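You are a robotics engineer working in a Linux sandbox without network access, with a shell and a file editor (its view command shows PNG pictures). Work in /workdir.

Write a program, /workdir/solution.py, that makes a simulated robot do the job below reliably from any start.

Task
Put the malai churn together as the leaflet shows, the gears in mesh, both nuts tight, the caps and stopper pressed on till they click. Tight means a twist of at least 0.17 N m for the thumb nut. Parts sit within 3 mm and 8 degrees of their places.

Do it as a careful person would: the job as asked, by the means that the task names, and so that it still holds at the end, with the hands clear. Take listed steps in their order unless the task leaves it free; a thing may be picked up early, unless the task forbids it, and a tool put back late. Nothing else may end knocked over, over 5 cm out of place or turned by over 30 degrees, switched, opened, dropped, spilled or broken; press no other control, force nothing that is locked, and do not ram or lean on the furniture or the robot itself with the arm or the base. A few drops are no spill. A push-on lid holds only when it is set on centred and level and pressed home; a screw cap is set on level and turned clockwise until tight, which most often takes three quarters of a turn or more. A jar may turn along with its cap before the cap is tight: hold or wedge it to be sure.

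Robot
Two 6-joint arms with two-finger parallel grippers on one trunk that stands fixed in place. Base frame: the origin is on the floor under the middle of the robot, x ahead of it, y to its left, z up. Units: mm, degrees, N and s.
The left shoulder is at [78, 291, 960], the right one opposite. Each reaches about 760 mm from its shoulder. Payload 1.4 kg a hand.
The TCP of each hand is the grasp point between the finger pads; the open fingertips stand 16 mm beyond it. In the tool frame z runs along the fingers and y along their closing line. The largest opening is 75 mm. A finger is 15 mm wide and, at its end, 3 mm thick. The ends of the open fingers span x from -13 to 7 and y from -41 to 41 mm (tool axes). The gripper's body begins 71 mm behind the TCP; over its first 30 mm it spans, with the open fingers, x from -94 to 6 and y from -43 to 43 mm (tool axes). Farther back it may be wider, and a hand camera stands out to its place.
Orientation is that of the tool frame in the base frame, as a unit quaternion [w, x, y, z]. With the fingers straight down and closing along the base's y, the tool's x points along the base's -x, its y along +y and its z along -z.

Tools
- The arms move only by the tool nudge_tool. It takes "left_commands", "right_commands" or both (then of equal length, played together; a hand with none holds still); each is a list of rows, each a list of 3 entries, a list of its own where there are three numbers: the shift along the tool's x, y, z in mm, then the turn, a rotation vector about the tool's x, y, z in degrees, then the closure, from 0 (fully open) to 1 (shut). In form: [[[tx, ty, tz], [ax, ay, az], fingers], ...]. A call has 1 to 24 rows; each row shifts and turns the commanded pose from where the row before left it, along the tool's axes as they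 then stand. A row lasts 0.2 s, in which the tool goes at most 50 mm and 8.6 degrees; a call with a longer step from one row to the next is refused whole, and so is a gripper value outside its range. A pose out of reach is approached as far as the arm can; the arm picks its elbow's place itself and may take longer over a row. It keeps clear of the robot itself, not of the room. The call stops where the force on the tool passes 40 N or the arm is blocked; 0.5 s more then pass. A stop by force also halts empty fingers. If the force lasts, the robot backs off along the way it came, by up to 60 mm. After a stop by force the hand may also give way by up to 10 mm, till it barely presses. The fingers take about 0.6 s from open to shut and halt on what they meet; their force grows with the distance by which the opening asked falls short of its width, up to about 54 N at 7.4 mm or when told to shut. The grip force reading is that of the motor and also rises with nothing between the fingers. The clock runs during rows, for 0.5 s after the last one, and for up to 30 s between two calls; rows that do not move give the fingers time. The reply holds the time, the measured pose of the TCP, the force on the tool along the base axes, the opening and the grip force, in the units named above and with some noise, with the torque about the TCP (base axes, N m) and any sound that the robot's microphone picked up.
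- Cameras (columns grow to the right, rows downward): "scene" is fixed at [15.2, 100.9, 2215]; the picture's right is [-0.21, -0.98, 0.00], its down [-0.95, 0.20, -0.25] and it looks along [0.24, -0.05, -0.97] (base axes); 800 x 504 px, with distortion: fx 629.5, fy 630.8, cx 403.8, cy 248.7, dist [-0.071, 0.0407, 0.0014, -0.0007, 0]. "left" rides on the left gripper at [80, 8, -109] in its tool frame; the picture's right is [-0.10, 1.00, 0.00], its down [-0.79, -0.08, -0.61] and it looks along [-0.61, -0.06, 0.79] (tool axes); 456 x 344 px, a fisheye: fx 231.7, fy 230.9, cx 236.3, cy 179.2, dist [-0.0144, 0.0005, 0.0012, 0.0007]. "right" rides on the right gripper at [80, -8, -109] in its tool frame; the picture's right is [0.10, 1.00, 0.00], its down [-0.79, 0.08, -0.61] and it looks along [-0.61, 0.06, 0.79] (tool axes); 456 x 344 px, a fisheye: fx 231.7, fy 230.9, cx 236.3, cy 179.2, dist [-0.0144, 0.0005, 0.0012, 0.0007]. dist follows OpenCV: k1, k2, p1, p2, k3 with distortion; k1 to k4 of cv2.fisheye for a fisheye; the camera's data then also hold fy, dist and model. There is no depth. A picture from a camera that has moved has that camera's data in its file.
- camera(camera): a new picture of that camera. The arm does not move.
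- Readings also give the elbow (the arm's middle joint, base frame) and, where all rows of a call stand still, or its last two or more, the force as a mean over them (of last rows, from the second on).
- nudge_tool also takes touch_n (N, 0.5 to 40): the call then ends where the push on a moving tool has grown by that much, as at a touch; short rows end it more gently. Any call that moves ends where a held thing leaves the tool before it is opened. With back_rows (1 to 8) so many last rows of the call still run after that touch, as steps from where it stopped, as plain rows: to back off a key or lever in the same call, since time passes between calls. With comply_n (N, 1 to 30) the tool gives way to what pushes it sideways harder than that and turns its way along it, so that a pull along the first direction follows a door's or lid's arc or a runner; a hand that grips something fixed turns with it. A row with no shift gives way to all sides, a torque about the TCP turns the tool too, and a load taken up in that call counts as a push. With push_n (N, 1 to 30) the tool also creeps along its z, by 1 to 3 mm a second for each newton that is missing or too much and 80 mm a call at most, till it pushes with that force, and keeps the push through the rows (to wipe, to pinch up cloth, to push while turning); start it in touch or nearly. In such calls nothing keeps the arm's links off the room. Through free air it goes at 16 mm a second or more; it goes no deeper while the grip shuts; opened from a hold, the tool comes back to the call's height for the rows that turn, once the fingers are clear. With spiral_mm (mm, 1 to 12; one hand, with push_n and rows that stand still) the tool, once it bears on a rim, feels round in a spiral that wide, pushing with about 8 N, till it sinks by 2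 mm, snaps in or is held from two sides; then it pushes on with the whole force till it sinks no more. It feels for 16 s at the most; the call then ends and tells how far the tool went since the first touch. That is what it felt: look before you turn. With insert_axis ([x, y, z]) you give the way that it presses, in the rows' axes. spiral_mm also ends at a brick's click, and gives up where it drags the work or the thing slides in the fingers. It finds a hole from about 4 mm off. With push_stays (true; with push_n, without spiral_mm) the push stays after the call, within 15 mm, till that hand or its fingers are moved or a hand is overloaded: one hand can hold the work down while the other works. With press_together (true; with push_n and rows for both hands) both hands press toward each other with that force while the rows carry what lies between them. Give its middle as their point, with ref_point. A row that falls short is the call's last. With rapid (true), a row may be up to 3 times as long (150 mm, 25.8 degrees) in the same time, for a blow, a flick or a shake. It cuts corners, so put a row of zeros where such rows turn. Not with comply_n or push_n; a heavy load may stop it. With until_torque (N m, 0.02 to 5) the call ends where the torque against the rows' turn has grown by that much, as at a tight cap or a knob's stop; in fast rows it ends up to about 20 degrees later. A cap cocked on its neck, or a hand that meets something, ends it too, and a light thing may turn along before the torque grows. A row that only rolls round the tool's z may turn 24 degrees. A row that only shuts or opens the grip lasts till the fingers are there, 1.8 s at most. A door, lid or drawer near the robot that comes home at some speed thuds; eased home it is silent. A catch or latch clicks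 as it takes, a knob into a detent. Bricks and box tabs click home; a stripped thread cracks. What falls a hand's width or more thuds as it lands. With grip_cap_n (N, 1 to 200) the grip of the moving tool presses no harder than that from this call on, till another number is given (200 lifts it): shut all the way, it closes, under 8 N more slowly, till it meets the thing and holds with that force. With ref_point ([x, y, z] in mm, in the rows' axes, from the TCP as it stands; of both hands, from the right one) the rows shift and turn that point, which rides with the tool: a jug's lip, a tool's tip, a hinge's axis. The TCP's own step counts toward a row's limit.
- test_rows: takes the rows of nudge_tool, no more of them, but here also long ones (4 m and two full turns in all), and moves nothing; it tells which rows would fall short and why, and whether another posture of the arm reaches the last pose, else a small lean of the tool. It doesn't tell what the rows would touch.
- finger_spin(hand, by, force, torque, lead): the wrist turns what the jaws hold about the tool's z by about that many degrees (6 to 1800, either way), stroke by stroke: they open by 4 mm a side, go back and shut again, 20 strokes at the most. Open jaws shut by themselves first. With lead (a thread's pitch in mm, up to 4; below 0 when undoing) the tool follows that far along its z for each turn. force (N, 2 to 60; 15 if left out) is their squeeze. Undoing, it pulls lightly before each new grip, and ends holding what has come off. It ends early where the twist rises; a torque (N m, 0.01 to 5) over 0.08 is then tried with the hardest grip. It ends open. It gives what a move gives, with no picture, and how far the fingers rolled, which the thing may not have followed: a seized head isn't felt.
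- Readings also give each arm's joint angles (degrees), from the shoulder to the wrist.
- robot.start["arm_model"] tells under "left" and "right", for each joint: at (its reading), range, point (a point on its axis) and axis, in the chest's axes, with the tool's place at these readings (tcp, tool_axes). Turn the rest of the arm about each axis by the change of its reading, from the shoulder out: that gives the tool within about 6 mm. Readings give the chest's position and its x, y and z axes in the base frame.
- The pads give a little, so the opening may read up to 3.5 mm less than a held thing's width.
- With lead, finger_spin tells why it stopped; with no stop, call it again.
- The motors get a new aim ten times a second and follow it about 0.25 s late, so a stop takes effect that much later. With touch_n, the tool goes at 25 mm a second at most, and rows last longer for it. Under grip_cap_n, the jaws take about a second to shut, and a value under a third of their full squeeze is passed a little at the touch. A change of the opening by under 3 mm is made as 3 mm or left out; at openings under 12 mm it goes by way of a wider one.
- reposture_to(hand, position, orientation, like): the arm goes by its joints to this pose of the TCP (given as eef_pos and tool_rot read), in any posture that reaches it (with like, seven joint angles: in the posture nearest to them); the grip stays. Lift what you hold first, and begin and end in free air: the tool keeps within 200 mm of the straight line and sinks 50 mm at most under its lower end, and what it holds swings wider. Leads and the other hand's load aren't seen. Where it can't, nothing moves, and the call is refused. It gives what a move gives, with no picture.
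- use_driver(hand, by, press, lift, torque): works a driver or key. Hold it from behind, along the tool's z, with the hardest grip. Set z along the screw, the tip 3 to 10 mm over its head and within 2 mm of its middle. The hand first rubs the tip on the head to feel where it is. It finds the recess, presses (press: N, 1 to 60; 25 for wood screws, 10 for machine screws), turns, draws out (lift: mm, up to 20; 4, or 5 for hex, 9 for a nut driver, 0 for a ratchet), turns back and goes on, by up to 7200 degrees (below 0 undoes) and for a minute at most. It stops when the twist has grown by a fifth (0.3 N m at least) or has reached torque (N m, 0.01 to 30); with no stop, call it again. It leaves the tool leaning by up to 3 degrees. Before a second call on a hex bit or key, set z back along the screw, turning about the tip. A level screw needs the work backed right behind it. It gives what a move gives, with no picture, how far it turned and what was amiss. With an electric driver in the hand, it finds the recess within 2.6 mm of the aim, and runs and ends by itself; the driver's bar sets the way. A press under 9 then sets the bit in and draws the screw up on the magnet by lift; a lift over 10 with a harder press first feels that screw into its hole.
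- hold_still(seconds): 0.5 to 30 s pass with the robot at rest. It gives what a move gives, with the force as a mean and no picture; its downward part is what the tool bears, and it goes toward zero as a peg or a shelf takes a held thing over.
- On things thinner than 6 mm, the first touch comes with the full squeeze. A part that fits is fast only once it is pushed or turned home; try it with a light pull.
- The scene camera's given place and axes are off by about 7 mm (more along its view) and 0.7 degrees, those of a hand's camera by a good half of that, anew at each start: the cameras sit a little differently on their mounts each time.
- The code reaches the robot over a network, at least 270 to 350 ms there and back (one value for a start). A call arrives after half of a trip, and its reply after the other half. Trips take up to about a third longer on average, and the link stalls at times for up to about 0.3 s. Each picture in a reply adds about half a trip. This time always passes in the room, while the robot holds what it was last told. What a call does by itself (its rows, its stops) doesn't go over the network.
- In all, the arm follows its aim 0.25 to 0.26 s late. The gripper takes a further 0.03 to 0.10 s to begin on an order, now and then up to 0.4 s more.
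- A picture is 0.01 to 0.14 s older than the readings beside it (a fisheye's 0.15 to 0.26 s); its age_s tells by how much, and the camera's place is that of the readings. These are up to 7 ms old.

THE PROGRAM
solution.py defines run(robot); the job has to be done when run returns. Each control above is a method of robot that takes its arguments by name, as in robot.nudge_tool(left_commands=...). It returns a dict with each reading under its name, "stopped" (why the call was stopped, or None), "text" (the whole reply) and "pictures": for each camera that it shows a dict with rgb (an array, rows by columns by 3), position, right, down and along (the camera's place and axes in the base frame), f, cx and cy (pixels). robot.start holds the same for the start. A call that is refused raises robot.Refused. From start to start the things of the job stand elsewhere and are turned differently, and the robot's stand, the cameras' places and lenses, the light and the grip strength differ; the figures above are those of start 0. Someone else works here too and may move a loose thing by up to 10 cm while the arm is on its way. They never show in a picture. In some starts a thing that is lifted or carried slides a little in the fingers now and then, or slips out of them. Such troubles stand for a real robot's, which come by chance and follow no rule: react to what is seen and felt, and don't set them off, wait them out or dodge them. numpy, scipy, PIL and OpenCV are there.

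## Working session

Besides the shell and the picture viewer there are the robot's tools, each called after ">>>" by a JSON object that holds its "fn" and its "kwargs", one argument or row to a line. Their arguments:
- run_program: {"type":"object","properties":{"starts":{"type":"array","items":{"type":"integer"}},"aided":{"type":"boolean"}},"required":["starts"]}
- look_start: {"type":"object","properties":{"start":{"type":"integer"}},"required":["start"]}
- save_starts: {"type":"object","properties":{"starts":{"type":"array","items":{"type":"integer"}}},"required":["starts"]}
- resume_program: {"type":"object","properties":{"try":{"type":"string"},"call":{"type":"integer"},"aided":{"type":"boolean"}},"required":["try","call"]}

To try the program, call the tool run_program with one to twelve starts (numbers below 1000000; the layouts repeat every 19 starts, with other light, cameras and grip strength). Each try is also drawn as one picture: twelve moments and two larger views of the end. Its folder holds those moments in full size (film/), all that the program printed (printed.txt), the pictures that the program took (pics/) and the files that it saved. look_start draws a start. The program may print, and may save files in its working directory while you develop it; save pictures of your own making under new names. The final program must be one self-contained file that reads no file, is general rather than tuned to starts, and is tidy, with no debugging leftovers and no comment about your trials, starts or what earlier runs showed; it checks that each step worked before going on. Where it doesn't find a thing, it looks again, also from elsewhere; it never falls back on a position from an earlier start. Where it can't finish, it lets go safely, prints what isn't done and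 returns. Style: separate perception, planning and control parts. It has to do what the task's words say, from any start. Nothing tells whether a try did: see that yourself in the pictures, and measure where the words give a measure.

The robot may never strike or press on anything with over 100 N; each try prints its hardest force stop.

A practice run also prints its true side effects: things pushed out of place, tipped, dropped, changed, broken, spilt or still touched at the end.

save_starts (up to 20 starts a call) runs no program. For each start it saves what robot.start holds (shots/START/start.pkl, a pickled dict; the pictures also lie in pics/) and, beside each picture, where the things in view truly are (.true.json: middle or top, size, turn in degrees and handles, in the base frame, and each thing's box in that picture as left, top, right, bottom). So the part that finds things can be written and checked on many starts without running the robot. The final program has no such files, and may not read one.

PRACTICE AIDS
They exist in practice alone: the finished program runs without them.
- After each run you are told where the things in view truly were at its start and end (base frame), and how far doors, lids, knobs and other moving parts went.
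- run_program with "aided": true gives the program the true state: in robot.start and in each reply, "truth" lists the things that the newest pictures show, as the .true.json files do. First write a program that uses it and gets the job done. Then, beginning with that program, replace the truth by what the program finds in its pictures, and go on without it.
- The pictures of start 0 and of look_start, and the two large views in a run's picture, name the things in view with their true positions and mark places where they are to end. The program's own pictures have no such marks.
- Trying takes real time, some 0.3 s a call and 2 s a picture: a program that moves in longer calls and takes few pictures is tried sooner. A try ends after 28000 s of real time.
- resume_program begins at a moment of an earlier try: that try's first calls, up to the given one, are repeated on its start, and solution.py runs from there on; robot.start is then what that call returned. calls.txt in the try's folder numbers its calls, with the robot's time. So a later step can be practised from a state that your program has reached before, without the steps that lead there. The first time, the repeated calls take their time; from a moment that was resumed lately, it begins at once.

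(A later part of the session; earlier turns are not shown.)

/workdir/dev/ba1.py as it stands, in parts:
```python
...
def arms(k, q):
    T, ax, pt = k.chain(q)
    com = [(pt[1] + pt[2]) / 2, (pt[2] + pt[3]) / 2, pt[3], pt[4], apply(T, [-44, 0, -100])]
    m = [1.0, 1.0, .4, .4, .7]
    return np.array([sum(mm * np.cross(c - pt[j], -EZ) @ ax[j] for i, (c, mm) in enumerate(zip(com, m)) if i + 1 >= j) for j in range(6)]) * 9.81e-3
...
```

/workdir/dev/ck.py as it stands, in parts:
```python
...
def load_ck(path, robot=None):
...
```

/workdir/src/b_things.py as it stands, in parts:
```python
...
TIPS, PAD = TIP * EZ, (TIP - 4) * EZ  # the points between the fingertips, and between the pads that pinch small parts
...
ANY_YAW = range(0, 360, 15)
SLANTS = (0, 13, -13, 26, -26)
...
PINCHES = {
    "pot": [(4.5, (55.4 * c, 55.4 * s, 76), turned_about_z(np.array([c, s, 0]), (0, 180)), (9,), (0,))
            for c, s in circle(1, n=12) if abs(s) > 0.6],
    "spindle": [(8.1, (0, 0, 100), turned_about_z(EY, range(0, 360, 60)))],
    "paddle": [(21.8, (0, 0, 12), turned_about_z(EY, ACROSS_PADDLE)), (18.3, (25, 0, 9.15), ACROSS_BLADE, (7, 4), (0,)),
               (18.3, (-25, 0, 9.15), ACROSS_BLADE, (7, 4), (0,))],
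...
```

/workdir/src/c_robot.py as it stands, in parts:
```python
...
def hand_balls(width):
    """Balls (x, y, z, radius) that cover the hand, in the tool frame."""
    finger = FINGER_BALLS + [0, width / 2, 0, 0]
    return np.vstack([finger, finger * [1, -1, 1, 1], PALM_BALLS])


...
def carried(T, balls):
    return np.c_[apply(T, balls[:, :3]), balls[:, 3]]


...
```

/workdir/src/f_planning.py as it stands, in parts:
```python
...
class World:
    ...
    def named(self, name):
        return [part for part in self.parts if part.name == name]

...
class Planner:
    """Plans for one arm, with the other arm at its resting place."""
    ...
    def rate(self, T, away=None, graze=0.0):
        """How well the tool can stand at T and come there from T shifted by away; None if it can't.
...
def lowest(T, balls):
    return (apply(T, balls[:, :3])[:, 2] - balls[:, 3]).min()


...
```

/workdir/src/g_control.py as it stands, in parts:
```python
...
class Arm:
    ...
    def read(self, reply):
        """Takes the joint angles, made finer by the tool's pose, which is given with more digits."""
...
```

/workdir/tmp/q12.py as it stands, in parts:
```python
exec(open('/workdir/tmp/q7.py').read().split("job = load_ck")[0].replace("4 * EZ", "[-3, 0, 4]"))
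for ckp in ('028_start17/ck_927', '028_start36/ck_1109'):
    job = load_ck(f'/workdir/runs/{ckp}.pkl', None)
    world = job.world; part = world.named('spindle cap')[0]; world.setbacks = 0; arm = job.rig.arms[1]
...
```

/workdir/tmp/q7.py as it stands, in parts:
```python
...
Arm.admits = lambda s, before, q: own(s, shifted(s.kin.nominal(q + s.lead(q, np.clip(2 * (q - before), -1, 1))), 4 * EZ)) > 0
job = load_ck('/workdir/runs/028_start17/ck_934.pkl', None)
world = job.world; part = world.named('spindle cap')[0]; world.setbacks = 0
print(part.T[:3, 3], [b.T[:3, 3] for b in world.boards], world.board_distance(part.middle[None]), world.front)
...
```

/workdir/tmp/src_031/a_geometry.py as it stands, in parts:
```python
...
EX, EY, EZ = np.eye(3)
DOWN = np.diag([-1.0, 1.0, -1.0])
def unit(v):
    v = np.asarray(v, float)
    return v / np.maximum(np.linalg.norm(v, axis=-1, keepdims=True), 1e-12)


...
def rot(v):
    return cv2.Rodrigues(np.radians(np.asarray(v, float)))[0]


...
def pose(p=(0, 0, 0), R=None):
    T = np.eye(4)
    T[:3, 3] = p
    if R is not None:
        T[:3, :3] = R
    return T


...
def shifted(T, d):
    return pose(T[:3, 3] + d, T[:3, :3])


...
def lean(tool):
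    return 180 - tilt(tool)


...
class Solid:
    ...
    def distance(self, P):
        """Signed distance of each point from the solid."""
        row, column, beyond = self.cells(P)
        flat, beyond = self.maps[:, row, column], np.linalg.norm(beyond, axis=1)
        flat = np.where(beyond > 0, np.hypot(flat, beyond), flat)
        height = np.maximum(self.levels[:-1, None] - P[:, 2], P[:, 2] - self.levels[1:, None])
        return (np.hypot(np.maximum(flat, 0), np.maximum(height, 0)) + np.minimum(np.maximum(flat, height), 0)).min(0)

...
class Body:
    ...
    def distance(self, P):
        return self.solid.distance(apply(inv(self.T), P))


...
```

```bash
cd /workdir; sed -n 1,400p src/h_job.py
```

```text
# ======================================================================================================
# The job: finding things
# ======================================================================================================

class Scout:
    """Looks round with the hand cameras, and keeps the world up to date."""

    STATIONS = [(300, 310, 965, 0, -8), (370, 330, 960, 40, 5), (300, 320, 965, 90, -5), (400, 300, 960, -25, 15),
                (330, 170, 965, -20, -6), (400, 130, 965, -85, 5), (270, 90, 975, -50, 10), (290, 250, 965, -100, -12)]

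    def __init__(self, mover):
        self.mover, self.world, self.arms, self.album = mover, mover.world, mover.rig.arms, []

    def survey(self):
        """Pictures of the whole table, from well above all that stands on it; each further survey is from other places."""
        views, spread = [], np.array([25, 25, 0, 15, 4]) * bool(self.album)
        for arm in self.arms:
            self.mover.park(arm)
        for arm in self.arms:
            arm.refresh()
            for q in itertools.starmap(arm.station, self.STATIONS + spread * self.world.chance.uniform(-1, 1, (8, 5))):
                if q is not None:
                    arm.follow([q])
                    views.append(arm.look().past_cargo())
            arm.follow([arm.home])
        return views

    def find_mounts(self):
        """Finds how the cameras sit on the hands, from the fingers in their pictures."""
        for arm in self.arms:
            arm.follow([arm.home])
        for arm in self.arms:
            arm.follow([arm.station(330, 300, 960, 0, 10)])
            views = []
            for width in (20, 48, OPEN):
                arm.open_to(width)
                views.append(arm.look())
            arm.mount, borne = find_mount(views, arm.mount)
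            log('mount', borne)  #D
            arm.follow([arm.home])
            if borne < 0.4:
                raise Trouble(f"the {arm.hand} camera does not show the fingers")

    def get_bearings(self):
        """Finds the arms' errors, the boards, the table's edges, the leaflet and the pot. Returns the pot."""
        world = self.world
        self.album = views = self.survey()
        own = {arm: [view for view in views if view.arm is arm] for arm in self.arms}
        for arm in self.arms:
            arm.cast = colour_cast(own[arm])
        boards = [find_board(own[arm], side) for arm, side in zip(self.arms, (1, -1))]
        calibrate(self.arms, views, boards, boards, (25, 18, 12, 8, 5, 3, 3, 2, 2))
        borne = min(support(board, views) for board in boards)
        for arm in self.arms:
            arm.white = table_colour(own[arm], boards)
        score, pot = find_pot(views, (180, -300), (700, 300))
        if borne < 0.35 or score < 0.3:
            raise Trouble("the boards and the pot are not to be seen")
        world.boards, world.parts = boards, [pot]
        world.front, world.wall = find_table_edges(views, boards)
        world.fixtures.append(find_leaflet(views, boards))
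        log('bearings %.2f %.2f' % (borne, score), truth(pot), world.front, world.wall)  #D
        return pot

    def spot_spindle(self, views):
        score, spindle, holder = find_spindle(views, self.world.boards)
        log('spindle %.2f' % score, truth(spindle))  #D
        if score > 0.3:
            self.world.parts += [body for body in (spindle, holder) if not self.world.named(body.name)]

    def take_stock(self):
        """Finds the parts in the first pictures; one that is missed now is sought when its turn comes."""
        views = self.album
        self.spot_spindle(views)
        for name in KINDS:
            with contextlib.suppress(Trouble):
                self.search(name, views)

    def look_at(self, point, size):
        """Pictures of all within size of a point, from three sides."""
        arm = min(self.arms, key=lambda arm: level_distance(point, arm.kin.foot))
        outward, views = heading(point - arm.kin.foot), []
        for swerve in (55, 0, -55) if arm.q[5] < 0 else (-55, 0, 55):
            q = Planner(self.world, arm).viewpoint(point, size, outward + swerve)
            if q is not None:
                self.mover.travel(arm, q)
                views.append(arm.look())
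        if len(self.album) < 60 and views:
            self.album = self.album + views
            calibrate(self.arms, self.album, self.world.boards, self.world.boards, (3, 2))
        return views

    def wanting(self, name):
        """How many of the named parts are still to be found."""
        return sum(place.name == name for place in LEAFLET_STEPS) - len(self.world.named(name))

    def examine(self, name, spot):
        """Looks closely at a spot where the named part may be, and notes what is there."""
        views = self.look_at(spot, SOLIDS[name].radius + 5)
        names = next((pair for pair in LOOKALIKES if name in pair), [name])
        found = [recognise(other, spot, views, self.world) for other in names if views]
        part = max(found, key=lambda part: part.score + 0.08 * (self.wanting(part.name) > 0), default=None)
        log('examine', name, spot[:2], part and ('%.2f' % part.score, part.name, 'tilt %.0f' % tilt(part.T), bool(part.flat), truth(part)), [int(np.linalg.norm(v.T[:3, 3] - spot)) for v in views])  #D
        if part and part.score > max(0.25, 0.33 - 0.035 * self.world.setbacks * (part.name == name)):
            self.note(part)

    def note(self, part):
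        """Adds a part to the world, instead of less sure ones that lie on its spot or are one too many."""
        parts = self.world.parts
        rivals = [other for other in parts if np.linalg.norm(part.middle - other.middle) < 14]
        if all(other.score < part.score for other in rivals):
            parts[:] = [other for other in parts if other not in rivals] + [part]
            weakest = min(self.world.named(part.name), key=lambda other: other.score)
            if self.wanting(part.name) < 0 and weakest.score < 0.45:
                parts.remove(weakest)

    def search(self, name, views, tries=3, by_colour=True):
        """Examines what may be the named part in the views, till there are as many as the leaflet shows."""
        tried, tries = [], tries + self.wanting(name)
        while self.wanting(name) > 0 and len(tried) < tries:
            spots = sightings(views, self.world, name if by_colour else None)
            spot = next((spot for spot in spots if all(level_distance(spot, old) > 20 for old in tried)), None)
            if spot is None:
                break
            tried.append(spot)
            self.examine(name, centred(spot, nearest(views, spot, 4), name) if by_colour else spot)

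    def find_again(self, part, nearby=False):
        """Seeks a part round about where it was and on that very spot, there first if it is thought to be nearby."""
        self.world.parts.remove(part)
        spot = np.array([*part.middle[:2], BOARD_TOP + 5])
        wanting = self.wanting(part.name)
        if part.name == "spindle":
            return
        ways = [lambda: self.search(part.name, self.look_at(spot, 110), 1), lambda: self.examine(part.name, spot)]
        for way in ways[::-1] if nearby else ways:
            if self.wanting(part.name) == wanting:
                way()

    def find_anywhere(self, name):
        """Seeks a part on the whole table: from high up, then by outline alone, then from nearer."""
        views = self.survey()
        if name == "spindle":
            self.spot_spindle(views)
            return
        self.search(name, views)
        self.search(name, views, by_colour=False)
        for board, x, y in itertools.product(self.world.boards, (-110, 110), (-100, 100)):
            if self.wanting(name) > 0:
                self.search(name, self.look_at(apply(board.T, [x, y, 15]), 110), 1)

    def inspect(self, churn):
        """Fits the churn anew to pictures of it from three sides."""
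        churn.views = []
        if not any([churn.see(view) for view in self.look_at(apply(churn["pot"].T, EZ * RIM), 50)]):
            self.find_churn(churn)

    def find_churn(self, churn):
        middle = churn["pot"].middle[:2]
        score, found = find_pot(self.survey(), middle - 200, middle + 200, churn["lid"] is not None)
        log('FOUND CHURN %.2f' % score, truth(found))  #D
        if score > 0.25:
            churn.relocate(found)


# ======================================================================================================
# The job: handling things
# ======================================================================================================

class Missing(Trouble):
    """A part is not where it was thought to be."""

    def __init__(self, part):
        super().__init__(f"the {part.name} is not where it was")
        self.part = part


class Misfit(Trouble):
    """A part does not go into its place."""


class Handler:
    """Takes parts and puts them down, watching all the while."""

    def __init__(self, mover):
        self.mover, self.world = mover, mover.world

    def confirm(self, part, view):
        """Fits a part that is about to be taken to a picture from just above it."""
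        before, others = part.T, self.world.near(part)
        spread = [3, 3, 0.3, 0.3, 0.3, 5] if part.flat else [3, 3, 0.5, 1.5, 1.5, 2]
        stayed, moved = part.at(before), part.at(before)
        slide(moved, [view], others, lattice(7))
        rated = [(fit(twin, [view], information(spread) + spin_lock(part), others),
                  likeness(twin, [view], []) if part.name in KINDS else 0.33, twin) for twin in (stayed, moved)]
        borne, alike, twin = max(rated, key=lambda rating: rating[0] + rating[1] / 2)
        log('confirm', part.name, 'borne %.2f alike %.2f' % (borne, alike), difference(twin.T, before), truth(twin))  #D
        if borne < 0.3 and borne + alike < 0.55:
            raise Missing(part)
        part.T = twin.T

    def watch(self, arm):
        """Checks the part in the hand and how it sits there. Returns the picture."""
        if not arm.grips(arm.held.grip.width):
            raise Trouble(f"the {arm.held.body.name} has slipped")
        view = arm.look()
        see_held(view)
        return view.past_cargo()

    def come_down(self, arm, point, goal, slack):
        """Brings a point of the tool, which is a little over the goal, down to within slack of it."""
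        high = lambda: apply(arm.T, point)[2] - goal[2]
        arm.relax()
        arm.trim(point, goal - arm.drift(point) * max(high() - slack / 2, 0), 1.0)
        for attempt in range(3):
            if high() <= slack or arm.dip(high() - slack / 2 + 0.4 * attempt, point) < 0.1 and attempt:
                break

    def close_in(self, arm, T, point, slack):
        """Takes the tool from a little before T to there, a point of it finely if there is a slack. If stopped, it draws back."""
        try:
            self.mover.glide(arm, shifted(T, EZ * 4) if slack else T)
            log(' at', difference(arm.T, T), 'lean %.0f' % lean(T), arm.hand, arm.q.round())  #D
            if slack:
                self.come_down(arm, point, apply(T, point), slack)
        except Halted:
            self.withdraw(arm)
            raise

    def pick(self, arm, part, grip):
        mover, T = self.mover, part.T @ grip.T
        mover.travel_to(arm, backed(T, 30))
        arm.open_to(grip.width + 12)
        self.confirm(part, arm.look())
        T = part.T @ grip.T
        self.close_in(arm, T, apply(inv(grip.T), grip.pinch), grip.slack)
        guess = inv(arm.T) @ part.T
        arm.shut()
        log(' closed', difference(arm.T, T), arm.width, grip.width)  #D
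        if not arm.grips(grip.width):
            arm.open_to(grip.width + 12)
            self.withdraw(arm)
            raise Missing(part)
        arm.held = Held(part, grip, shifted(guess, -EY * apply(guess, grip.pinch)[1]))
        if see_taken(arm.look()) < 0.25 and part.solid.radius > 30:
            self.let_go(arm, 12)
            self.withdraw(arm)
            raise Missing(part)
        arm.burden = WEIGHTS.get(part.name, 0.0)
        mover.rise(arm, 35)

    def let_go(self, arm, gap=8.0):
        held, arm.burden = arm.held, 0.0
        arm.relax()
        held.body.T, arm.held = arm.T @ held.T, None
        arm.open_to(held.grip.width + gap)

    def withdraw(self, arm):
        """Draws the open hand back; where one finger is under the part, it does so level at first."""
        if abs(arm.T[2, 1]) > 0.45:
            self.mover.glide(arm, shifted(arm.T, 24 * unit(arm.T[:3, 2] * [-1, -1, 0]) + EZ), 0.2, False)
        self.mover.glide(arm, backed(arm.T, 30), 0.3, False)

    def put_down(self, arm, T):
        """Puts the part in the hand down at the pose T, or as near to that as its place in the hand allows."""
        mover, held = self.mover, arm.held
        high = lambda tool: held.body_at(tool).bottom - held.body.at(T).bottom
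        tool = T @ held.grip.T
        mover.travel_to(arm, backed(tool, 30), cruise=TABLE + 25 if held.body.name == "pot" else CRUISE)
        self.watch(arm)
        if Planner(self.world, arm).rate(T @ inv(held.T), 8 * EZ, 2.0) is not None:
            tool = T @ inv(held.T)
        mover.glide(arm, shifted(tool, EZ * (8 - high(tool))), free=False)
        arm.burden = 0.0
        with contextlib.suppress(Halted):
            mover.glide(arm, shifted(tool, EZ * (-1 - high(tool))), 0.3, False)
        for _ in range(3):
            above = high(arm.T)
            log(' put high %.1f' % above, difference(arm.T @ held.T, T), 'lean %.0f' % lean(arm.T), arm.force)  #D
            if above < 1.0 or arm.dip(above + 1) < 0.3 and above < 3:
                break
        self.let_go(arm, 12 if held.body.name == "pot" else 8)
        self.withdraw(arm)

    def drag(self, arm, part, stance, start, end):
        """Moves a part along the ground with the shut fingertips, which are on top of it or behind it."""
        mover, thought = self.mover, part.middle
        mover.travel_to(arm, backed(start, 30))
        arm.open_to(0)
        self.confirm(part, arm.look())
        start, end = (shifted(T, part.middle - thought) for T in (start, end))
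        self.close_in(arm, start, TIPS, 0.5 if stance is on_top else None)
        miss = apply(arm.T, TIPS) - apply(start, TIPS)
        log(' drag from', miss, arm.force)  #D
        if miss[2] < 3.5:
            mover.glide(arm, end, 0.15, False, **({"push_n": 4} if stance is on_top else {}))
            part.T = shifted(part.T, (apply(arm.T, TIPS) - apply(start, TIPS)) * [1, 1, 0])
            log(' drag to', apply(arm.T, TIPS) - apply(end, TIPS), arm.force, truth(part))  #D
        mover.glide(arm, shifted(backed(arm.T, 30), 4 * unit(start[:3, 3] - end[:3, 3]) * (stance is behind)), 0.3, False)
        arm.regain()
        self.world.setbacks += 1

    def unload(self, arm):
        """Empties the hand after a mishap. Tells whether the part was still in it."""
        held = arm.held
        arm.shut()
        if arm.grips(held.grip.width):
            arm.burden = WEIGHTS.get(held.body.name, 0.0)
            self.mover.rise(arm, 30)
            self.put_down(arm, held.origin)
            return True
        self.let_go(arm)
        self.mover.rise(arm, 40)
        return False


class Fitter:
    """Fits parts to the churn."""

    def __init__(self, handler, scout, churn):
        self.handler, self.scout, self.churn = handler, scout, churn
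        self.mover, self.world, self.rig = handler.mover, handler.world, handler.mover.rig
        self.unsure = set()

    def approach(self, arm, place, yaw):
        """Brings the part over its place, and makes sure that the churn is still there."""
        for _ in range(3):
            self.mover.travel_to(arm, self.churn.hover(place, yaw) @ inv(arm.held.T))
            if self.churn.see(self.handler.watch(arm)):
                return
            self.scout.find_churn(self.churn)
        raise Trouble("the churn is not to be seen")

    def aim_at(self, arm, place, k, yaw):
        """Hovers over a mouth, and trims till the part is in line with it."""
        churn, within = self.churn, place.mouths[k][2] * (1 if place.mouths[k] is place.mouths[-1] else 1.5)
        turn_within = math.inf if place.yaws is ANY_YAW else 0.5 if place.name == "lid" else 2.0
        self.mover.glide(arm, churn.mouth(place, k, yaw, 6) @ inv(arm.held.T), free=False)
        arm.relax()
        for attempt in range(5):
            churn.see(self.handler.watch(arm))
            point, mouth, now = arm.held.T[:3, 3], churn.mouth(place, k, yaw), arm.T @ arm.held.T
            goal, turn = mouth[:3, 3] - arm.drift(point) * (now[2, 3] - mouth[2, 3]), difference(mouth, now)[5]
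            log(' hover gap %.1f' % (now[2, 3] - mouth[2, 3]), 'miss', (goal - now[:3, 3])[:2], 'turn', difference(mouth, now)[3:])  #D
            if level_distance(goal, now[:3, 3]) < within and abs(turn) < turn_within or attempt == 4:
                break
            arm.trim(point, goal, 0.7 * within, turn, 0.8 * turn_within)

    def enter(self, arm, place, k, yaw):
        """Gets the part started into or onto a mouth. Tells whether that worked."""
        self.aim_at(arm, place, k, yaw)
        point, mouth = arm.held.T[:3, 3], self.churn.mouth(place, k, yaw)
        depth = lambda: mouth[2, 3] - apply(arm.T, point)[2]
        enough = min(5.0, mouth[2, 3] - self.churn.seat(place, yaw, place.drop)[2, 3] - 2.5)
        for more in (2, 4, 7, 10):
            arm.dip(enough + more - depth(), point)
            log(' dip to %.1f of %.1f' % (depth(), enough), arm.force)  #D
            if depth() >= enough:
                return True
        arm.look()  #D
        for radius in (1.0, 2.0):
            arm.wiggle(point, radius, radius * (1 if place.name == "lid" else 7))
            log(' wiggled to %.1f of %.1f' % (depth(), enough), arm.force)  #D
            if depth() >= enough:
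                return True
        return place.home == "click" and depth() > 1.5

    def press_home(self, arm, high, clicks):
        """Presses harder and harder till a click is heard or, if none is due, till the part is down."""
        for force in (8, 14, 20, 26):
            if self.rig.clicks > clicks if clicks is not None else force > 14 and high() < 1.5:
                break
            arm.press(force)
            log(' PRESSED %.1f' % high(), arm.force)  #D

    def insert(self, arm, place, yaw):
        """Takes the part from over its place down to its seat. Tells whether it got there."""
        seat, clicks = lambda above=0.0: self.churn.seat(place, yaw, place.drop + above), self.rig.clicks
        high = lambda: (arm.T @ arm.held.T)[2, 3] - seat()[2, 3]
        if not all(self.enter(arm, place, k, yaw) for k in range(len(place.mouths))):
            return self.rig.clicks > clicks
        for attempt in range(3):
            if high() > 2.5:
                self.mover.lower(arm, seat(-2) @ inv(arm.held.T))
            log(' DOWN', difference(arm.T @ arm.held.T, seat()), arm.force)  #D
            if high() < 3.5 or place.pressed or attempt == 2:
                break
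            arm.look()  #D
            arm.wiggle(arm.held.T[:3, 3], 1.0, 2 if place.name == "lid" else 14)
        if place.pressed:
            self.press_home(arm, high, clicks if place.home == "click" else None)
        return self.rig.clicks > clicks or high() < (6 if place.home == "click" else 3.5)

    def mount(self, arm, part, grip, place, yaw):
        """Takes a part to its place, lets it go there and has a look at it."""
        churn, clicks = self.churn, self.rig.clicks
        self.handler.pick(arm, part, grip)
        for _ in range(3):
            self.approach(arm, place, yaw)
            if self.insert(arm, place, yaw):
```

```bash
cd /workdir; sed -n 400,720p src/h_job.py
```

```text
            if self.insert(arm, place, yaw):
                break
            arm.look()  #D
            churn.views = churn.views[:1] if part.name == "lid" else []
            self.mover.rise(arm, churn.hover(place, yaw)[2, 3] - (arm.T @ arm.held.T)[2, 3])
        else:
            raise Misfit(f"the {part.name} does not go into its place")
        self.handler.let_go(arm)
        part.T = churn.seat(place, yaw, place.drop if place.home == "screw" else 0.0)
        churn.add(part, place)
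        self.unsure.add(part)
        self.mover.rise(arm, churn.hover(place, yaw)[2, 3] - part.T[2, 3] - 5)
        view = arm.look()
        in_sight = churn.see(view)
        seated, raised, _ = churn.check(part, place, [view])
        if self.rig.clicks > clicks if place.home == "click" else in_sight and seated > max(0.28, raised - 0.1):
            self.unsure.remove(part)
        if part.name == "crank":
            churn.refit(part, [view], information([0.3, 0.3, 0.3, 0.3, 0.3, 4]), reaches=(4, 3, 2, 2))
        log('PLACED', part.name, 'UNSURE' * (part in self.unsure), truth(part))  #D

    def find_astray(self, part, place):
        """Looks closely at a part in its place. Returns it as it lies if it is not down on its seat."""
        seated, raised, twin = self.churn.check(part, place, self.scout.look_at(part.middle, part.solid.radius + 5))
        if max(seated, raised) < 0.15 and part.middle[2] > TABLE + RIM:
            self.churn.remove(place)
            raise Missing(part)
        x = difference(twin.T, part.T)
        if place.home == "screw" and tilt(twin.T) < 6 and twin.T[2, 3] < self.churn.seat(place, 0, place.drop + 3.5)[2, 3]:
            return None
        return twin if raised > max(0.3, seated + 0.08) and (x[2] > 2.5 or np.linalg.norm(x[3:]) > 6) else None

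    def reclaim(self, place):
        """Looks whether a lost part has fallen into its place. Tells whether it has."""
        yaw = self.churn.yaws(place)[0]
        part = Body(place.name, SOLIDS[place.name], self.churn.seat(place, yaw, place.drop * (place.home == "screw")))
        views = self.scout.look_at(part.middle, part.solid.radius + 5)
        seated, raised, twin = self.churn.check(part, place, views)
        score, body = strongest([(seated, part), (raised, twin)])
        found = score > 0.3 and (place.name not in KINDS or likeness(body, views, self.churn.parts) > 0.4)
        if found:
            self.world.parts.append(part)
            self.churn.add(part, place)
            self.unsure.add(part)
        return found

    def push(self, part, place):
        """Presses on a part's top with the fingertips, astride the spindle if that runs through it. Tells whether it clicked."""
        plan = strongest((*placing, arm) for arm in self.rig.arms
                         for placing in placings(self.world, arm, part, self.churn, place))
        if plan is None:
            raise Trouble(f"neither arm can press the {part.name} home")
        _, grip, yaw, arm = plan
        clicks, R = self.rig.clicks, (self.churn.seat(place, yaw) @ grip.T)[:3, :3]
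        top = lambda above: apply(part.T, EZ * (part.solid.high[2] - 1 + above))
        self.mover.travel_to(arm, pose(top(45) - R @ TIPS, R))
        arm.open_to(13 * (place.home == "push"))
        self.churn.see(arm.look())
        self.mover.glide(arm, pose(top(12) - R @ TIPS, R))
        self.handler.come_down(arm, TIPS, top(0), 1.0)
        for force in (14, 22, 30):
            if self.rig.clicks == clicks:
                arm.press(force)
        self.mover.rise(arm, 45)
        log('PUSHED', self.rig.clicks > clicks, truth(part))  #D
        return self.rig.clicks > clicks

    def make_sure(self, part, place):
        """Presses a doubtful part home if it is one for that, and takes it off the churn's list if it still is not."""
        astray = self.find_astray(part, place)
        if place.pressed and (tilt(astray.T) < 8 if astray else place.home == "click"):
            astray = None if self.push(part, place) else self.find_astray(part, place)
        self.unsure.remove(part)
        if astray:
            self.churn.remove(place)
            part.T, part.flat = astray.T, False
            raise Trouble(f"the {part.name} is not down in its place")

    def finish(self, place):
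        part = self.churn.filled[place]
        if part in self.unsure:
            self.make_sure(part, place)
        if place.home == "screw":
            self.screw(part, place)

    def take_nut(self, arm, nut, skip, force):
        """Winds the open hand back round a nut on its stud, and grips it. Returns the postures that turn it from there."""
        self.churn.see(arm.look())
        point = apply(nut.T, NUT_PINCH)
        stroke = Planner(self.world, arm, NUT_OPENING, [nut]).stroke(point)
        if len(stroke) < 5:
            raise Trouble("there is no room to turn the nut")
        now = int(np.argmin([abs(q[5] - arm.q[5]) for q in stroke]))
        first = min(skip, len(stroke) - 5)
        arm.follow(stroke[first:now + 1][::-1] or stroke[now:first + 1], free=False)
        self.handler.come_down(arm, PAD, point, 1.5)
        arm.shut(force)
        log(' shut', apply(arm.T, PAD) - point, arm.width, truth(nut))  #D
        if not arm.grips(UPRIGHT_GRIPS["nut"][0].width):
            arm.open_to(NUT_OPENING)
            self.unsure.add(nut)
            raise Trouble("the nut is not where it was on its stud")
        return stroke[first + 1:]

    def run_down(self, arm, stroke, high, idle):
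        """Turns a nut lightly, piece by piece, and notes the twist in idle. Returns how far, and whether it met its seat."""
        start, before = apply(arm.T, PAD), arm.q[5]
        piece, most_drift = (11, 6.0) if high else (4, 4.5)
        for k in range(0, len(stroke), piece):
            try:
                arm.follow(stroke[k:k + piece], free=False)
            except Halted:
                return arm.q[5] - before, True
            drift = level_distance(apply(arm.T, PAD), start)
            log('  turned j6 %.0f drift %.1f twist %.2f' % (arm.q[5], drift, arm.twist), arm.width)  #D
            if drift > most_drift or len(idle) > 3 and arm.twist > np.median(idle) + 0.08:
                return arm.q[5] - before, True
            idle.append(arm.twist)
        return arm.q[5] - before, False

    def screw(self, nut, place):
        """Runs a nut down its stud, stroke by stroke, and tightens it."""
        churn, mover = self.churn, self.mover
        strokes = [(arm, Planner(self.world, arm, NUT_OPENING, [nut]).stroke(apply(nut.T, NUT_PINCH))) for arm in self.rig.arms[::-1]]
        arm, stroke = max(strokes, key=lambda option: min(len(option[1]), 14))
        if not stroke:
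            raise Trouble("neither arm can turn the nut")
        nearest_posture = min(stroke, key=lambda q: abs(q[5] - arm.q[5]))
        mover.travel_to(arm, shifted(arm.kin.fk(nearest_posture), 24 * EZ))
        arm.open_to(NUT_OPENING)
        if not churn.see(arm.look()):
            raise Missing(churn["pot"])
        height, idle, seated = (nut.T[2, 3] - churn.seat(place, 0)[2, 3]), [], False
        while height > -4:
            if seated:
                self.take_nut(arm, nut, 6, 200)
                rest, before = np.median(idle or [0.12]), apply(arm.T, PAD)
                twist, turned = arm.wring(PAD, rest + 1.5 * TIGHT)
                churn.follow_nut(arm.look(), before, apply(arm.T, PAD), turned)
                tight, seated = twist >= rest + 1.25 * TIGHT, twist >= rest + 0.5 * TIGHT
                log('WRUNG %.2f over %.2f, turned %.0f, height %.1f' % (twist, rest, turned, height))  #D
            else:
                stroke = self.take_nut(arm, nut, 0, 15)
                (turned, seated), tight = self.run_down(arm, stroke, height > 1.8, idle), False
            arm.relax()
            arm.open_to(NUT_OPENING)
            arm.refresh()
            height -= max(turned, 60) / 360 * PITCH
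            nut.T = churn.seat(place, 0, 0.0 if tight else max(height, 0.0))
            if tight:
                break
        mover.rise(arm, 35)
        churn.see(arm.look())
        log('SCREWED', tight, truth(nut))  #D
        if not tight:
            self.unsure.add(nut)
            raise Trouble("the nut does not come tight")


# ======================================================================================================
# The job: the leaflet's steps
# ======================================================================================================

MISHAPS = Trouble, ValueError  # the latter comes from a fit that has too little to go on


class Job:
    def __init__(self, robot):
        self.rig, self.world = Rig(robot), World()
        self.mover = Mover(self.rig, self.world)
        self.scout, self.handler = Scout(self.mover), Handler(self.mover)
        self.churn = self.fitter = self.doubtful = None
        self.misfit, self.pot_moves = False, 0

    def begin(self):
        """Finds what is on the table. Tells whether that worked."""
        for _ in range(3):
            try:
                self.scout.find_mounts()
                self.churn = Churn(self.scout.get_bearings())
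                self.fitter = Fitter(self.handler, self.scout, self.churn)
                self.scout.take_stock()
                return True
            except MISHAPS as trouble:
                print("While looking round:", trouble)
        return False

    def arms_for(self, part):
        return sorted(self.rig.arms, key=lambda arm: level_distance(part.middle, arm.kin.foot))

    def bring_pot(self):
        """Moves the empty pot within easy reach of both arms, if it is not."""
        pot = self.churn["pot"]
        plan = plan_pot(self.world, self.rig.arms, pot)
        log('POT', pot.T[:3, 3], plan and (plan[1].hand, plan[3][:3, 3]))  #D
        if plan:
            _, arm, grip, T = plan
            self.pot_moves += 1
            self.handler.pick(arm, pot, grip)
            self.handler.put_down(arm, T)
            self.churn.views = []
            if not self.churn.see(arm.look()):
                raise Missing(pot)

    def restage(self, parts, place):
        """Puts one of the parts down anew, so that it can be taken to its place. Tells whether there was a way to."""
        takers = ((arm, [grip for _, grip, _ in placings(self.world, arm, parts[0], self.churn, place)])
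                  for arm in self.arms_for(parts[0]))
        taker, grips = next(((arm, grips) for arm, grips in takers if grips), (None, None))
        if taker is None:
            raise Trouble(f"neither arm reaches the {place.name}'s place")
        ways = [(plan_upright, 0.0), (plan_upright, 1.5), (plan_sideways, 0.0), (plan_upright, 3.0), (plan_sideways, 2.5),
                (plan_upright, 1.5, True), (plan_upright, 3.0, True), (plan_sideways, 3.0, True)]
        for (planning, *leeway), part in itertools.product(ways, parts):
            for arm in self.arms_for(part):
                plans = planning(self.world, arm, part, taker, *leeway)
                if plans:
                    _, grip, T = handiest(plans, self.world, taker, part, list(dict.fromkeys(grips)))
                    log('RESTAGE', part.name, 'tilt %.0f -> %.0f' % (tilt(part.T), tilt(T)), 'score %.1f' % plans[0][0], T[:3, 3], 'cost %.1f' % grip.cost, leeway)  #D
                    self.handler.pick(arm, part, grip)
                    self.handler.put_down(arm, T)
                    self.scout.find_again(part, True)
                    return True
        return False

    def draw_out(self, part):
        """Drags a part that no grip gets at to where one does."""
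        for arm in self.arms_for(part):
            plan = plan_drag(self.world, arm, part)
            if plan:
                log('RESTAGE by dragging', part.name, plan[0], plan[1].__name__, (plan[3] - plan[2])[:3, 3], 'lean %.0f' % lean(plan[2]))  #D
                self.handler.drag(arm, part, *plan[1:])
                self.scout.find_again(part, True)
                return
        self.doubtful = part
        raise Trouble(f"there is no way to take the {part.name} to its place")

    def advance(self, place):
        """Does the next thing toward filling a place."""
        parts = [part for part in self.world.named(place.name) if part not in self.churn.parts]
        if not parts:
            if not self.fitter.reclaim(place):
                self.world.setbacks += 1
                self.scout.find_anywhere(place.name)
            return
        parts.sort(key=lambda part: tilt(part.T))
        for part in parts:
            for arm in self.arms_for(part):
                plan = plan_mount(self.world, arm, part, self.churn, place)
                if plan:
                    log('MOUNT', arm.hand, 'score %.1f lean %.0f' % (plan[0], lean(plan[1].T)))  #D
                    self.fitter.mount(arm, part, plan[1], place, plan[2])
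                    return
        if not self.restage(parts, place):
            self.draw_out(parts[0])

    def recover(self):
        """Empties the hands after a mishap, and finds again what is in doubt."""
        nearby = False
        for arm in self.rig.arms:
            if arm.held:
                self.doubtful = arm.held.body
                nearby = self.handler.unload(arm)
        part, self.doubtful = self.doubtful, None
        if part is self.churn["pot"]:
            self.scout.find_churn(self.churn)
        elif part in self.world.parts:
            self.scout.find_again(part, nearby)
        if self.misfit:
            self.misfit = False
            self.scout.inspect(self.churn)

    def do(self, place):
        """Fills a place. Tells whether that worked."""
        log('=====', place.name, ck(self))  #D
        self.world.setbacks = 0
        for _ in range(12):
            try:
                self.recover()
                if not self.churn.filled and self.pot_moves < 3:
                    self.bring_pot()
                if place not in self.churn.filled:
                    self.advance(place)
                if place in self.churn.filled:
                    self.fitter.finish(place)
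                    return True
            except MISHAPS as trouble:
                if not isinstance(trouble, Trouble): log('EXCEPTION', traceback.format_exc())  #D
                self.world.setbacks += 1
                self.misfit |= isinstance(trouble, Misfit)
                if isinstance(trouble, Missing):
                    self.doubtful = trouble.part
                log('TROUBLE', trouble, ck(self))  #D
        return False

    def leave(self):
        """Puts down what is still held, and takes the hands clear."""
        for arm, _ in itertools.product(self.rig.arms, range(3)):
            try:
                if arm.held:
                    self.handler.unload(arm)
                self.mover.park(arm)
            except MISHAPS as trouble:
                print("While leaving:", trouble)


def run(robot):
    job, steps = Job(robot), list(LEAFLET_STEPS)
    try:
        if job.begin():
            while steps and job.do(steps[0]):
                steps.pop(0)
    finally:
        job.leave()
        print("Not fitted: " + ", ".join(place.name for place in steps) if steps else "The churn is put together.")
```

```bash
cd /workdir; cat > tmp/q13.py <<'EOF'
exec(open('/workdir/tmp/q7.py').read().split("job = load_ck")[0].replace("4 * EZ", "[-3, 0, 4]"))
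def behind2(part, R, way, h, gap=3.0):
    balls = carried(pose(R=R), hand_balls(0.0))
    T = pose([*(part.middle - R @ TIPS)[:2], part.bottom + h - lowest(np.eye(4), balls)], R)
    for back in range(6, 40):
        b = carried(shifted(T, -back * way), hand_balls(0.0))
        d = part.distance(b[:, :3]) - b[:, 3]
        if d.min() > gap:
            return shifted(T, -back * way), b[np.argmin(d)]
    return None, None
for ckp in ('028_start17/ck_927',):
    job = load_ck(f'/workdir/runs/{ckp}.pkl', None)
    world = job.world; part = world.named('spindle cap')[0]; world.setbacks = 0; arm = job.rig.arms[1]
    shut, opened = Planner(world, arm, 0.0, [part]), Planner(world, arm, PINCHES[part.name][0][0] + 12, [part])
    allturns = [(roll, slant, yaw, rot(EZ * yaw) @ rot(EX * roll) @ rot(EY * slant) @ DOWN)
             for roll, slant, yaw in itertools.product((0, 15, -15, 30, -30, 38, -38, 45, -45, 55, -55), SLANTS + (40, -40), ANY_YAW)]
    ok = [t for t in allturns if shut.rate(pose(part.middle + 5 * EZ - t[3] @ TIPS, t[3]), graze=1.0) is not None]
    for shift in ([16, 0, 0], [14, 8, 0], [14, -8, 0], [14, 24, 0], [14, -24, 0]):
        shift = np.array(shift, float); way = unit(shift)
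        for h in (1.5, 5, 8):
            out = []
            for t in ok:
                T, b = behind2(part, t[3], way, h)
                if T is not None and shut.rate(T, graze=1.0) is not None:
                    E = shifted(T, shift + 3 * way)
                    out.append((t[:3], shut.rate(E, graze=1.0) is not None, int(lean(T)), (b[:3] - part.T[:3, 3]).round().tolist()))
            print(shift, h, len(out), out[:8])
EOF
time python3 tmp/q13.py | cut -c1-700
```

```text
[16.  0.  0.] 1.5 0 []
[16.  0.  0.] 5 0 []
[16.  0.  0.] 8 0 []
[14.  8.  0.] 1.5 0 []
[14.  8.  0.] 5 0 []
[14.  8.  0.] 8 2 [((-45, 26, 315), True, 50, [-4.0, -11.0, 19.0]), ((55, -40, 120), True, 63, [-5.0, -6.0, 21.0])]
[14. -8.  0.] 1.5 0 []
[14. -8.  0.] 5 0 []
[14. -8.  0.] 8 0 []
[14. 24.  0.] 1.5 12 [((55, 0, 45), True, 54, [3.0, -15.0, 12.0]), ((55, 0, 60), True, 54, [2.0, -15.0, 14.0]), ((55, 0, 75), True, 54, [6.0, -16.0, 13.0]), ((55, -13, 60), True, 56, [-1.0, -15.0, 12.0]), ((55, -13, 75), True, 56, [5.0, -15.0, 12.0]), ((55, -13, 90), True, 56, [5.0, -14.0, 16.0]), ((55, -26, 90), True, 58, [4.0, -15.0, 14.0]), ((55, -26, 105), True, 58, [2.0, -14.0, 16.0])]
[14. 24.  0.] 5 19 [((-38, 26, 315), True, 44, [-1.0, -14.0, 18.0]), ((55, 0, 60), True, 54, [6.0, -15.0, 13.0]), ((55, 0, 75), True, 54, [7.0, -13.0, 16.0]), ((55, 13, 45), True, 56, [1.0, -15.0, 14.0]), ((55, 13, 60), True, 56, [2.0, -14.0, 18.0]), ((55, -13, 75), True, 56, [2.0, -15.0, 14.0]), ((55, -13, 90), True, 56, [3.0, -13.0, 17.0]), ((55, -26, 90), True, 58, [2.0, -14.0, 15.0])]
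[14. 24.  0.] 8 24 [((-38, 26, 315), True, 44, [-5.0, -12.0, 15.0]), ((-38, 26, 330), True, 44, [-3.0, -12.0, 18.0]), ((45, 26, 30), True, 50, [3.0, -13.0, 16.0]), ((-45, 26, 300), True, 50, [-5.0, -13.0, 15.0]), ((-45, 26, 315), True, 50, [-3.0, -12.0, 18.0]), ((-45, 26, 330), True, 50, [-1.0, -13.0, 19.0]), ((55, 0, 60), True, 54, [3.0, -14.0, 14.0]), ((55, 0, 75), True, 54, [2.0, -14.0, 16.0])]
[ 14. -24.   0.] 1.5 7 [((55, 0, 60), True, 54, [5.0, 14.0, 17.0]), ((55, 0, 75), True, 54, [4.0, 16.0, 13.0]), ((55, 0, 90), True, 54, [2.0, 16.0, 9.0]), ((55, -13, 90), True, 56, [5.0, 16.0, 13.0]), ((55, -13, 105), True, 56, [-3.0, 15.0, 12.0]), ((55, -26, 105), True, 58, [6.0, 15.0, 12.0]), ((55, -26, 120), True, 58, [-1.0, 16.0, 13.0])]
[ 14. -24.   0.] 5 14 [((55, 0, 60), True, 54, [3.0, 13.0, 18.0]), ((55, 0, 75), True, 54, [1.0, 16.0, 15.0]), ((55, 0, 90), True, 54, [-1.0, 15.0, 11.0]), ((55, 13, 45), True, 56, [3.0, 13.0, 19.0]), ((55, 13, 60), True, 56, [-1.0, 15.0, 14.0]), ((55, 13, 75), True, 56, [-1.0, 15.0, 12.0]), ((55, -13, 75), True, 56, [3.0, 13.0, 18.0]), ((55, -13, 90), True, 56, [2.0, 15.0, 15.0])]
[ 14. -24.   0.] 8 19 [((38, 26, 30), True, 44, [-2.0, 11.0, 18.0]), ((45, 26, 30), True, 50, [-1.0, 13.0, 19.0]), ((45, 26, 60), True, 50, [-7.0, 12.0, 14.0]), ((-45, 26, 315), True, 50, [0.0, 14.0, 18.0]), ((-45, 26, 330), True, 50, [-0.0, 14.0, 15.0]), ((55, 0, 60), True, 54, [1.0, 12.0, 19.0]), ((55, 0, 75), True, 54, [-1.0, 14.0, 16.0]), ((55, 0, 90), True, 54, [-3.0, 15.0, 13.0])]
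real	0m5.423s
user	0m5.531s
sys	0m0.104s
```

```bash
cd /workdir; for r in 029 030 031 033; do echo "== $r"; grep -v "^   \|examine\|seen\|held" runs/${r}_start17/log.txt | cut -c1-170 | head -40; done
```

```text
== 029
[3 0s] left hand would fall short: row 3 (row 3: the arm would meet the robot's body; short by 42.0 mm and 0.0 degrees; no clear posture reaches the last pose from here)
[4 0s] left hand would fall short: row 3 (row 3: the arm would meet the robot's body; short by 99.0 mm and 0.0 degrees; no clear posture reaches the last pose from here)
[5 0s] left hand would fall short: row 1, 3 (row 1: joint 4 at its end (1 is at the shoulder); short by 7.0 mm and 3.0 degrees; no clear posture reaches the last pose fro
[353 2s] right hand would fall short: row 3 (row 3: the arm would meet the robot's body; short by 86.0 mm and 0.0 degrees; no clear posture reaches the last pose from her
[354 2s] right hand would fall short: row 1, 2, 3 (row 1: joint 4 at its end (1 is at the shoulder); short by 145.0 mm and 46.0 degrees; no clear posture reaches the last
[355 2s] right hand would fall short: row 3 (row 3: the arm would meet the robot's body; short by 64.0 mm and 0.0 degrees; no clear posture reaches the last pose from her
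== 030
[4 0s] 12 3.0
[6 0s] 14 3.0
[8 0s] 11 3.0
[10 0s] 15 4.0
[12 1s] 12 4.0
[804 3s] 10 3.0
[806 3s] 15 3.0
[808 3s] 15 4.0
[810 3s] 16 4.0
[812 3s] 15 4.0
== 031
[0 3s] ===== spindle cap ck_0 rss 311 wall 2081
[8 102s] RESTAGE spindle cap tilt 0 -> 15 score -0.3 [ 359.79 -118.07  752.05] cost 8.4 graze 2.5
[11 103s] confirm spindle cap borne 0.61 alike 0.87 [-2.04 -2.78 -0.04 -0.01  0.01  0.  ] TRUE [167.0, -162.0, 747.0] yaw -100 tilt 0 err [-2.6 -1.9  0.5]
[12 103s]    SHORT  angles: [20.4, 34.0, 0.0, 129.7, 49.0, 73.3, 68.6]
right_elbow: [217.1, -242.2, 1179.1]
right hand out of reach, approached as far as the arm can: row 3 (row 3: the arm would meet the robot's body; short by 4.0 mm and 0.0 degrees)
right joints allow a turn ab
[13 103s]  regained [-0.05  0.05  0.   -0.36 -0.03  0.06]
[14 104s] TROUBLE the right arm fell short: out of reach ck_14 rss 362
[56 239s] TROUBLE there is no way to take the spindle cap to its place ck_56 rss 364
[116 373s] TROUBLE there is no way to take the spindle cap to its place ck_116 rss 372
[171 523s] TROUBLE there is no way to take the spindle cap to its place ck_171 rss 376
[217 667s] TROUBLE there is no way to take the spindle cap to its place ck_217 rss 380
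== 033
[0 1s] ===== spindle cap ck_0 rss 312 wall 1
[28 99s] RESTAGE by dragging spindle cap 0.4529610277865571 [14.   24.25  0.  ] lean 51
[32 99s] confirm spindle cap borne 0.66 alike 0.86 [-2.   -0.89 -0.04 -0.04 -0.02  0.  ] TRUE [167.0, -162.0, 747.0] yaw -100 tilt 0 err [-2.6  0.   0.5]
[33 99s]  at [ 0.56 -0.62  4.72  0.28  0.11 -0.3 ] lean 51 right [ 21.  45. 121.  55.  52. -35.]
[35 99s]    trim [5.29 1.97] [-2.09  0.02  0.02] [-1.31  0.01 -0.04] [ 0.02 -0.02 -0.  ] [1.81 1.49 1.2 ]
[36 99s]    trim [1.81 0.6 ] [-0.7   0.04  0.04] [ 0.07 -0.   -0.07] [-0.02  0.01 -0.03] [1.81 1.49 1.2 ]
[37 99s]    trim [1.8  0.68] [-0.69  0.    0.  ] [-0.01  0.02 -0.01] [-0.03 -0.02 -0.  ] [2.06 1.49 1.2 ]
[38 99s]    trim [1.58 0.75] [-0.6  -0.06 -0.06] [ 0.01 -0.01  0.04] [ 0.07  0.02 -0.01] [2.31 1.49 1.2 ]
[39 99s]    trim [1.81 0.58] [-0.7   0.04  0.05] [0.   0.01 0.01] [ 0.04 -0.01 -0.01] [2.4  1.49 1.2 ]
[40 99s]    trim [1.82 0.48] [-0.71  0.09  0.1 ] [-0.03  0.01  0.04] [ 0.03 -0.03  0.01] [2.4  1.49 1.2 ]
[41 99s]    trim [1.77 0.36] [-0.69  0.13  0.13] [-0.04 -0.02 -0.  ] [ 0.13 -0.04  0.06] [2.4  1.49 1.2 ]
[43 99s]  drag from [3.47 1.94 0.64] [-1.4 -0.9  3. ]
[44 99s]  drag to [ 8.23  0.05 -8.8 ] [-4.7 -3.7  4.9] TRUE [167.0, -163.0, 747.0] yaw -100 tilt 0 err [16.2 23.4  0.5]
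[46 99s]  regained [ 0.07  0.07 -0.06  0.02 -0.02  0.02]
[113 183s] RESTAGE by dragging spindle cap 0.7838155531440862 [13.86  8.    0.  ] lean 46
[116 183s] confirm spindle cap borne 0.66 alike 0.86 [-2.83  0.43 -0.04 -0.08  0.01 -0.  ] TRUE [167.0, -163.0, 747.0] yaw -100 tilt 0 err [-3.2  0.2  0.5]
[117 183s]  at [-1.93 -0.7   4.09 -0.02  0.17 -0.  ] lean 46 right [ 23.  40. 126.  50.  52. -40.]
[119 183s]    trim [6.8  2.27] [-2.42  0.24  0.21] [-1.2   0.14 -0.  ] [ 0.01 -0.03 -0.01] [2.4  1.49 1.2 ]
[120 183s]    trim [3.13 1.05] [-1.09  0.11  0.09] [0.02 0.06 0.01] [ 0.08 -0.04  0.02] [2.4  1.58 1.2 ]
[121 183s]    trim [3.33 1.08] [-1.16  0.13  0.11] [-0.03 -0.03 -0.01] [-0.  0.  0.] [2.4  1.58 1.2 ]
[122 183s]    trim [3.29 0.99] [-1.15  0.16  0.13] [-0.06 -0.    0.01] [ 0.01 -0.    0.04] [2.4  1.58 1.2 ]
[122 183s]  drag from [1.51 1.09 0.37] [ 3.4 -0.8 -0.2]
[123 183s]  drag to [-0.84 -0.25  0.01] [-3.7 -1.8  5.5] TRUE [167.0, -162.0, 749.0] yaw -103 tilt 9 err [ 8.3  5.8 -1.5]
[125 183s]  regained [-0.08  0.01  0.   -0.07  0.07 -0.  ]
[142 263s] RESTAGE by dragging spindle cap 1.3654532109963071 [16.  0.  0.] lean 51
[145 263s] confirm spindle cap borne 0.67 alike 0.85 [-0.24 -0.02 -0.04 -0.04 -0.05  0.  ] TRUE [166.0, -162.0, 747.0] yaw -104 tilt 0 err [-2.9 -0.2  0.5]
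[146 263s]  at [ 0.3   1.26  4.28 -0.26 -0.07 -0.26] lean 51 right [ 22.  45. 121.  54.  51. -33.]
[148 263s]    trim [4.4  0.41] [-1.79  0.56  0.61] [-1.19  0.4   0.07] [ 0.01 -0.03  0.  ] [2.4  1.58 1.2 ]
[149 263s]    trim [1.13 0.2 ] [-0.44  0.11  0.11] [-0.03 -0.03  0.  ] [-0.01 -0.03  0.01] [2.4  1.74 1.2 ]
[150 263s]    trim [1.03 0.08] [-0.41  0.13  0.14] [-0.02 -0.04  0.02] [ 0.05  0.02 -0.02] [2.4  1.74 1.2 ]
[151 263s]    trim [ 1.06 -0.2 ] [-0.43  0.25  0.26] [-0.1  -0.01 -0.02] [ 0.02 -0.02  0.02] [2.4  1.74 1.2 ]
[151 263s]  drag from [ 4.02  2.34 -0.28] [-0.3 -1.5 -0.6]
[152 263s]  drag to [ 7.97  0.57 -1.92] [-3.6  0.3  7.2] TRUE [173.0, -166.0, 751.0] yaw -103 tilt 41 err [10.1  2.  -3.5]
[154 263s]  regained [ 0.05  0.03 -0.02 -0.03  0.01  0.01]
[193 298s] RESTAGE by dragging spindle cap 2.1011793360455293 [-8.  0.  0.] lean 30
[196 298s] confirm spindle cap borne 0.70 alike 0.69 [-1.15 -0.24  0.08  0.01  0.01  0.  ] TRUE [188.0, -179.0, 747.0] yaw -137 tilt 180 err [-2.4 -1.2  0.6]
[197 298s]  at [ 0.66 -0.15  4.41  0.06  0.31 -0.11] lean 30 right [ 35.  38. 119.  53.  77. -18.]
[199 298s]    trim [2.85 2.62] [-1.07 -0.19 -0.11] [-1.49 -0.29  0.  ] [ 0.04 -0.   -0.01] [2.4  1.99 1.2 ]
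[200 298s]    trim [-1.01 -1.39] [0.43 0.2  0.11] [0.72 0.44 0.02] [ 0.01 -0.01 -0.01] [2.1  1.89 1.2 ]
[201 298s]    trim [0.33 1.19] [-0.24 -0.28 -0.16] [-0.54 -0.42 -0.04] [ 0.05 -0.01  0.03] [1.81 1.65 1.2 ]
```

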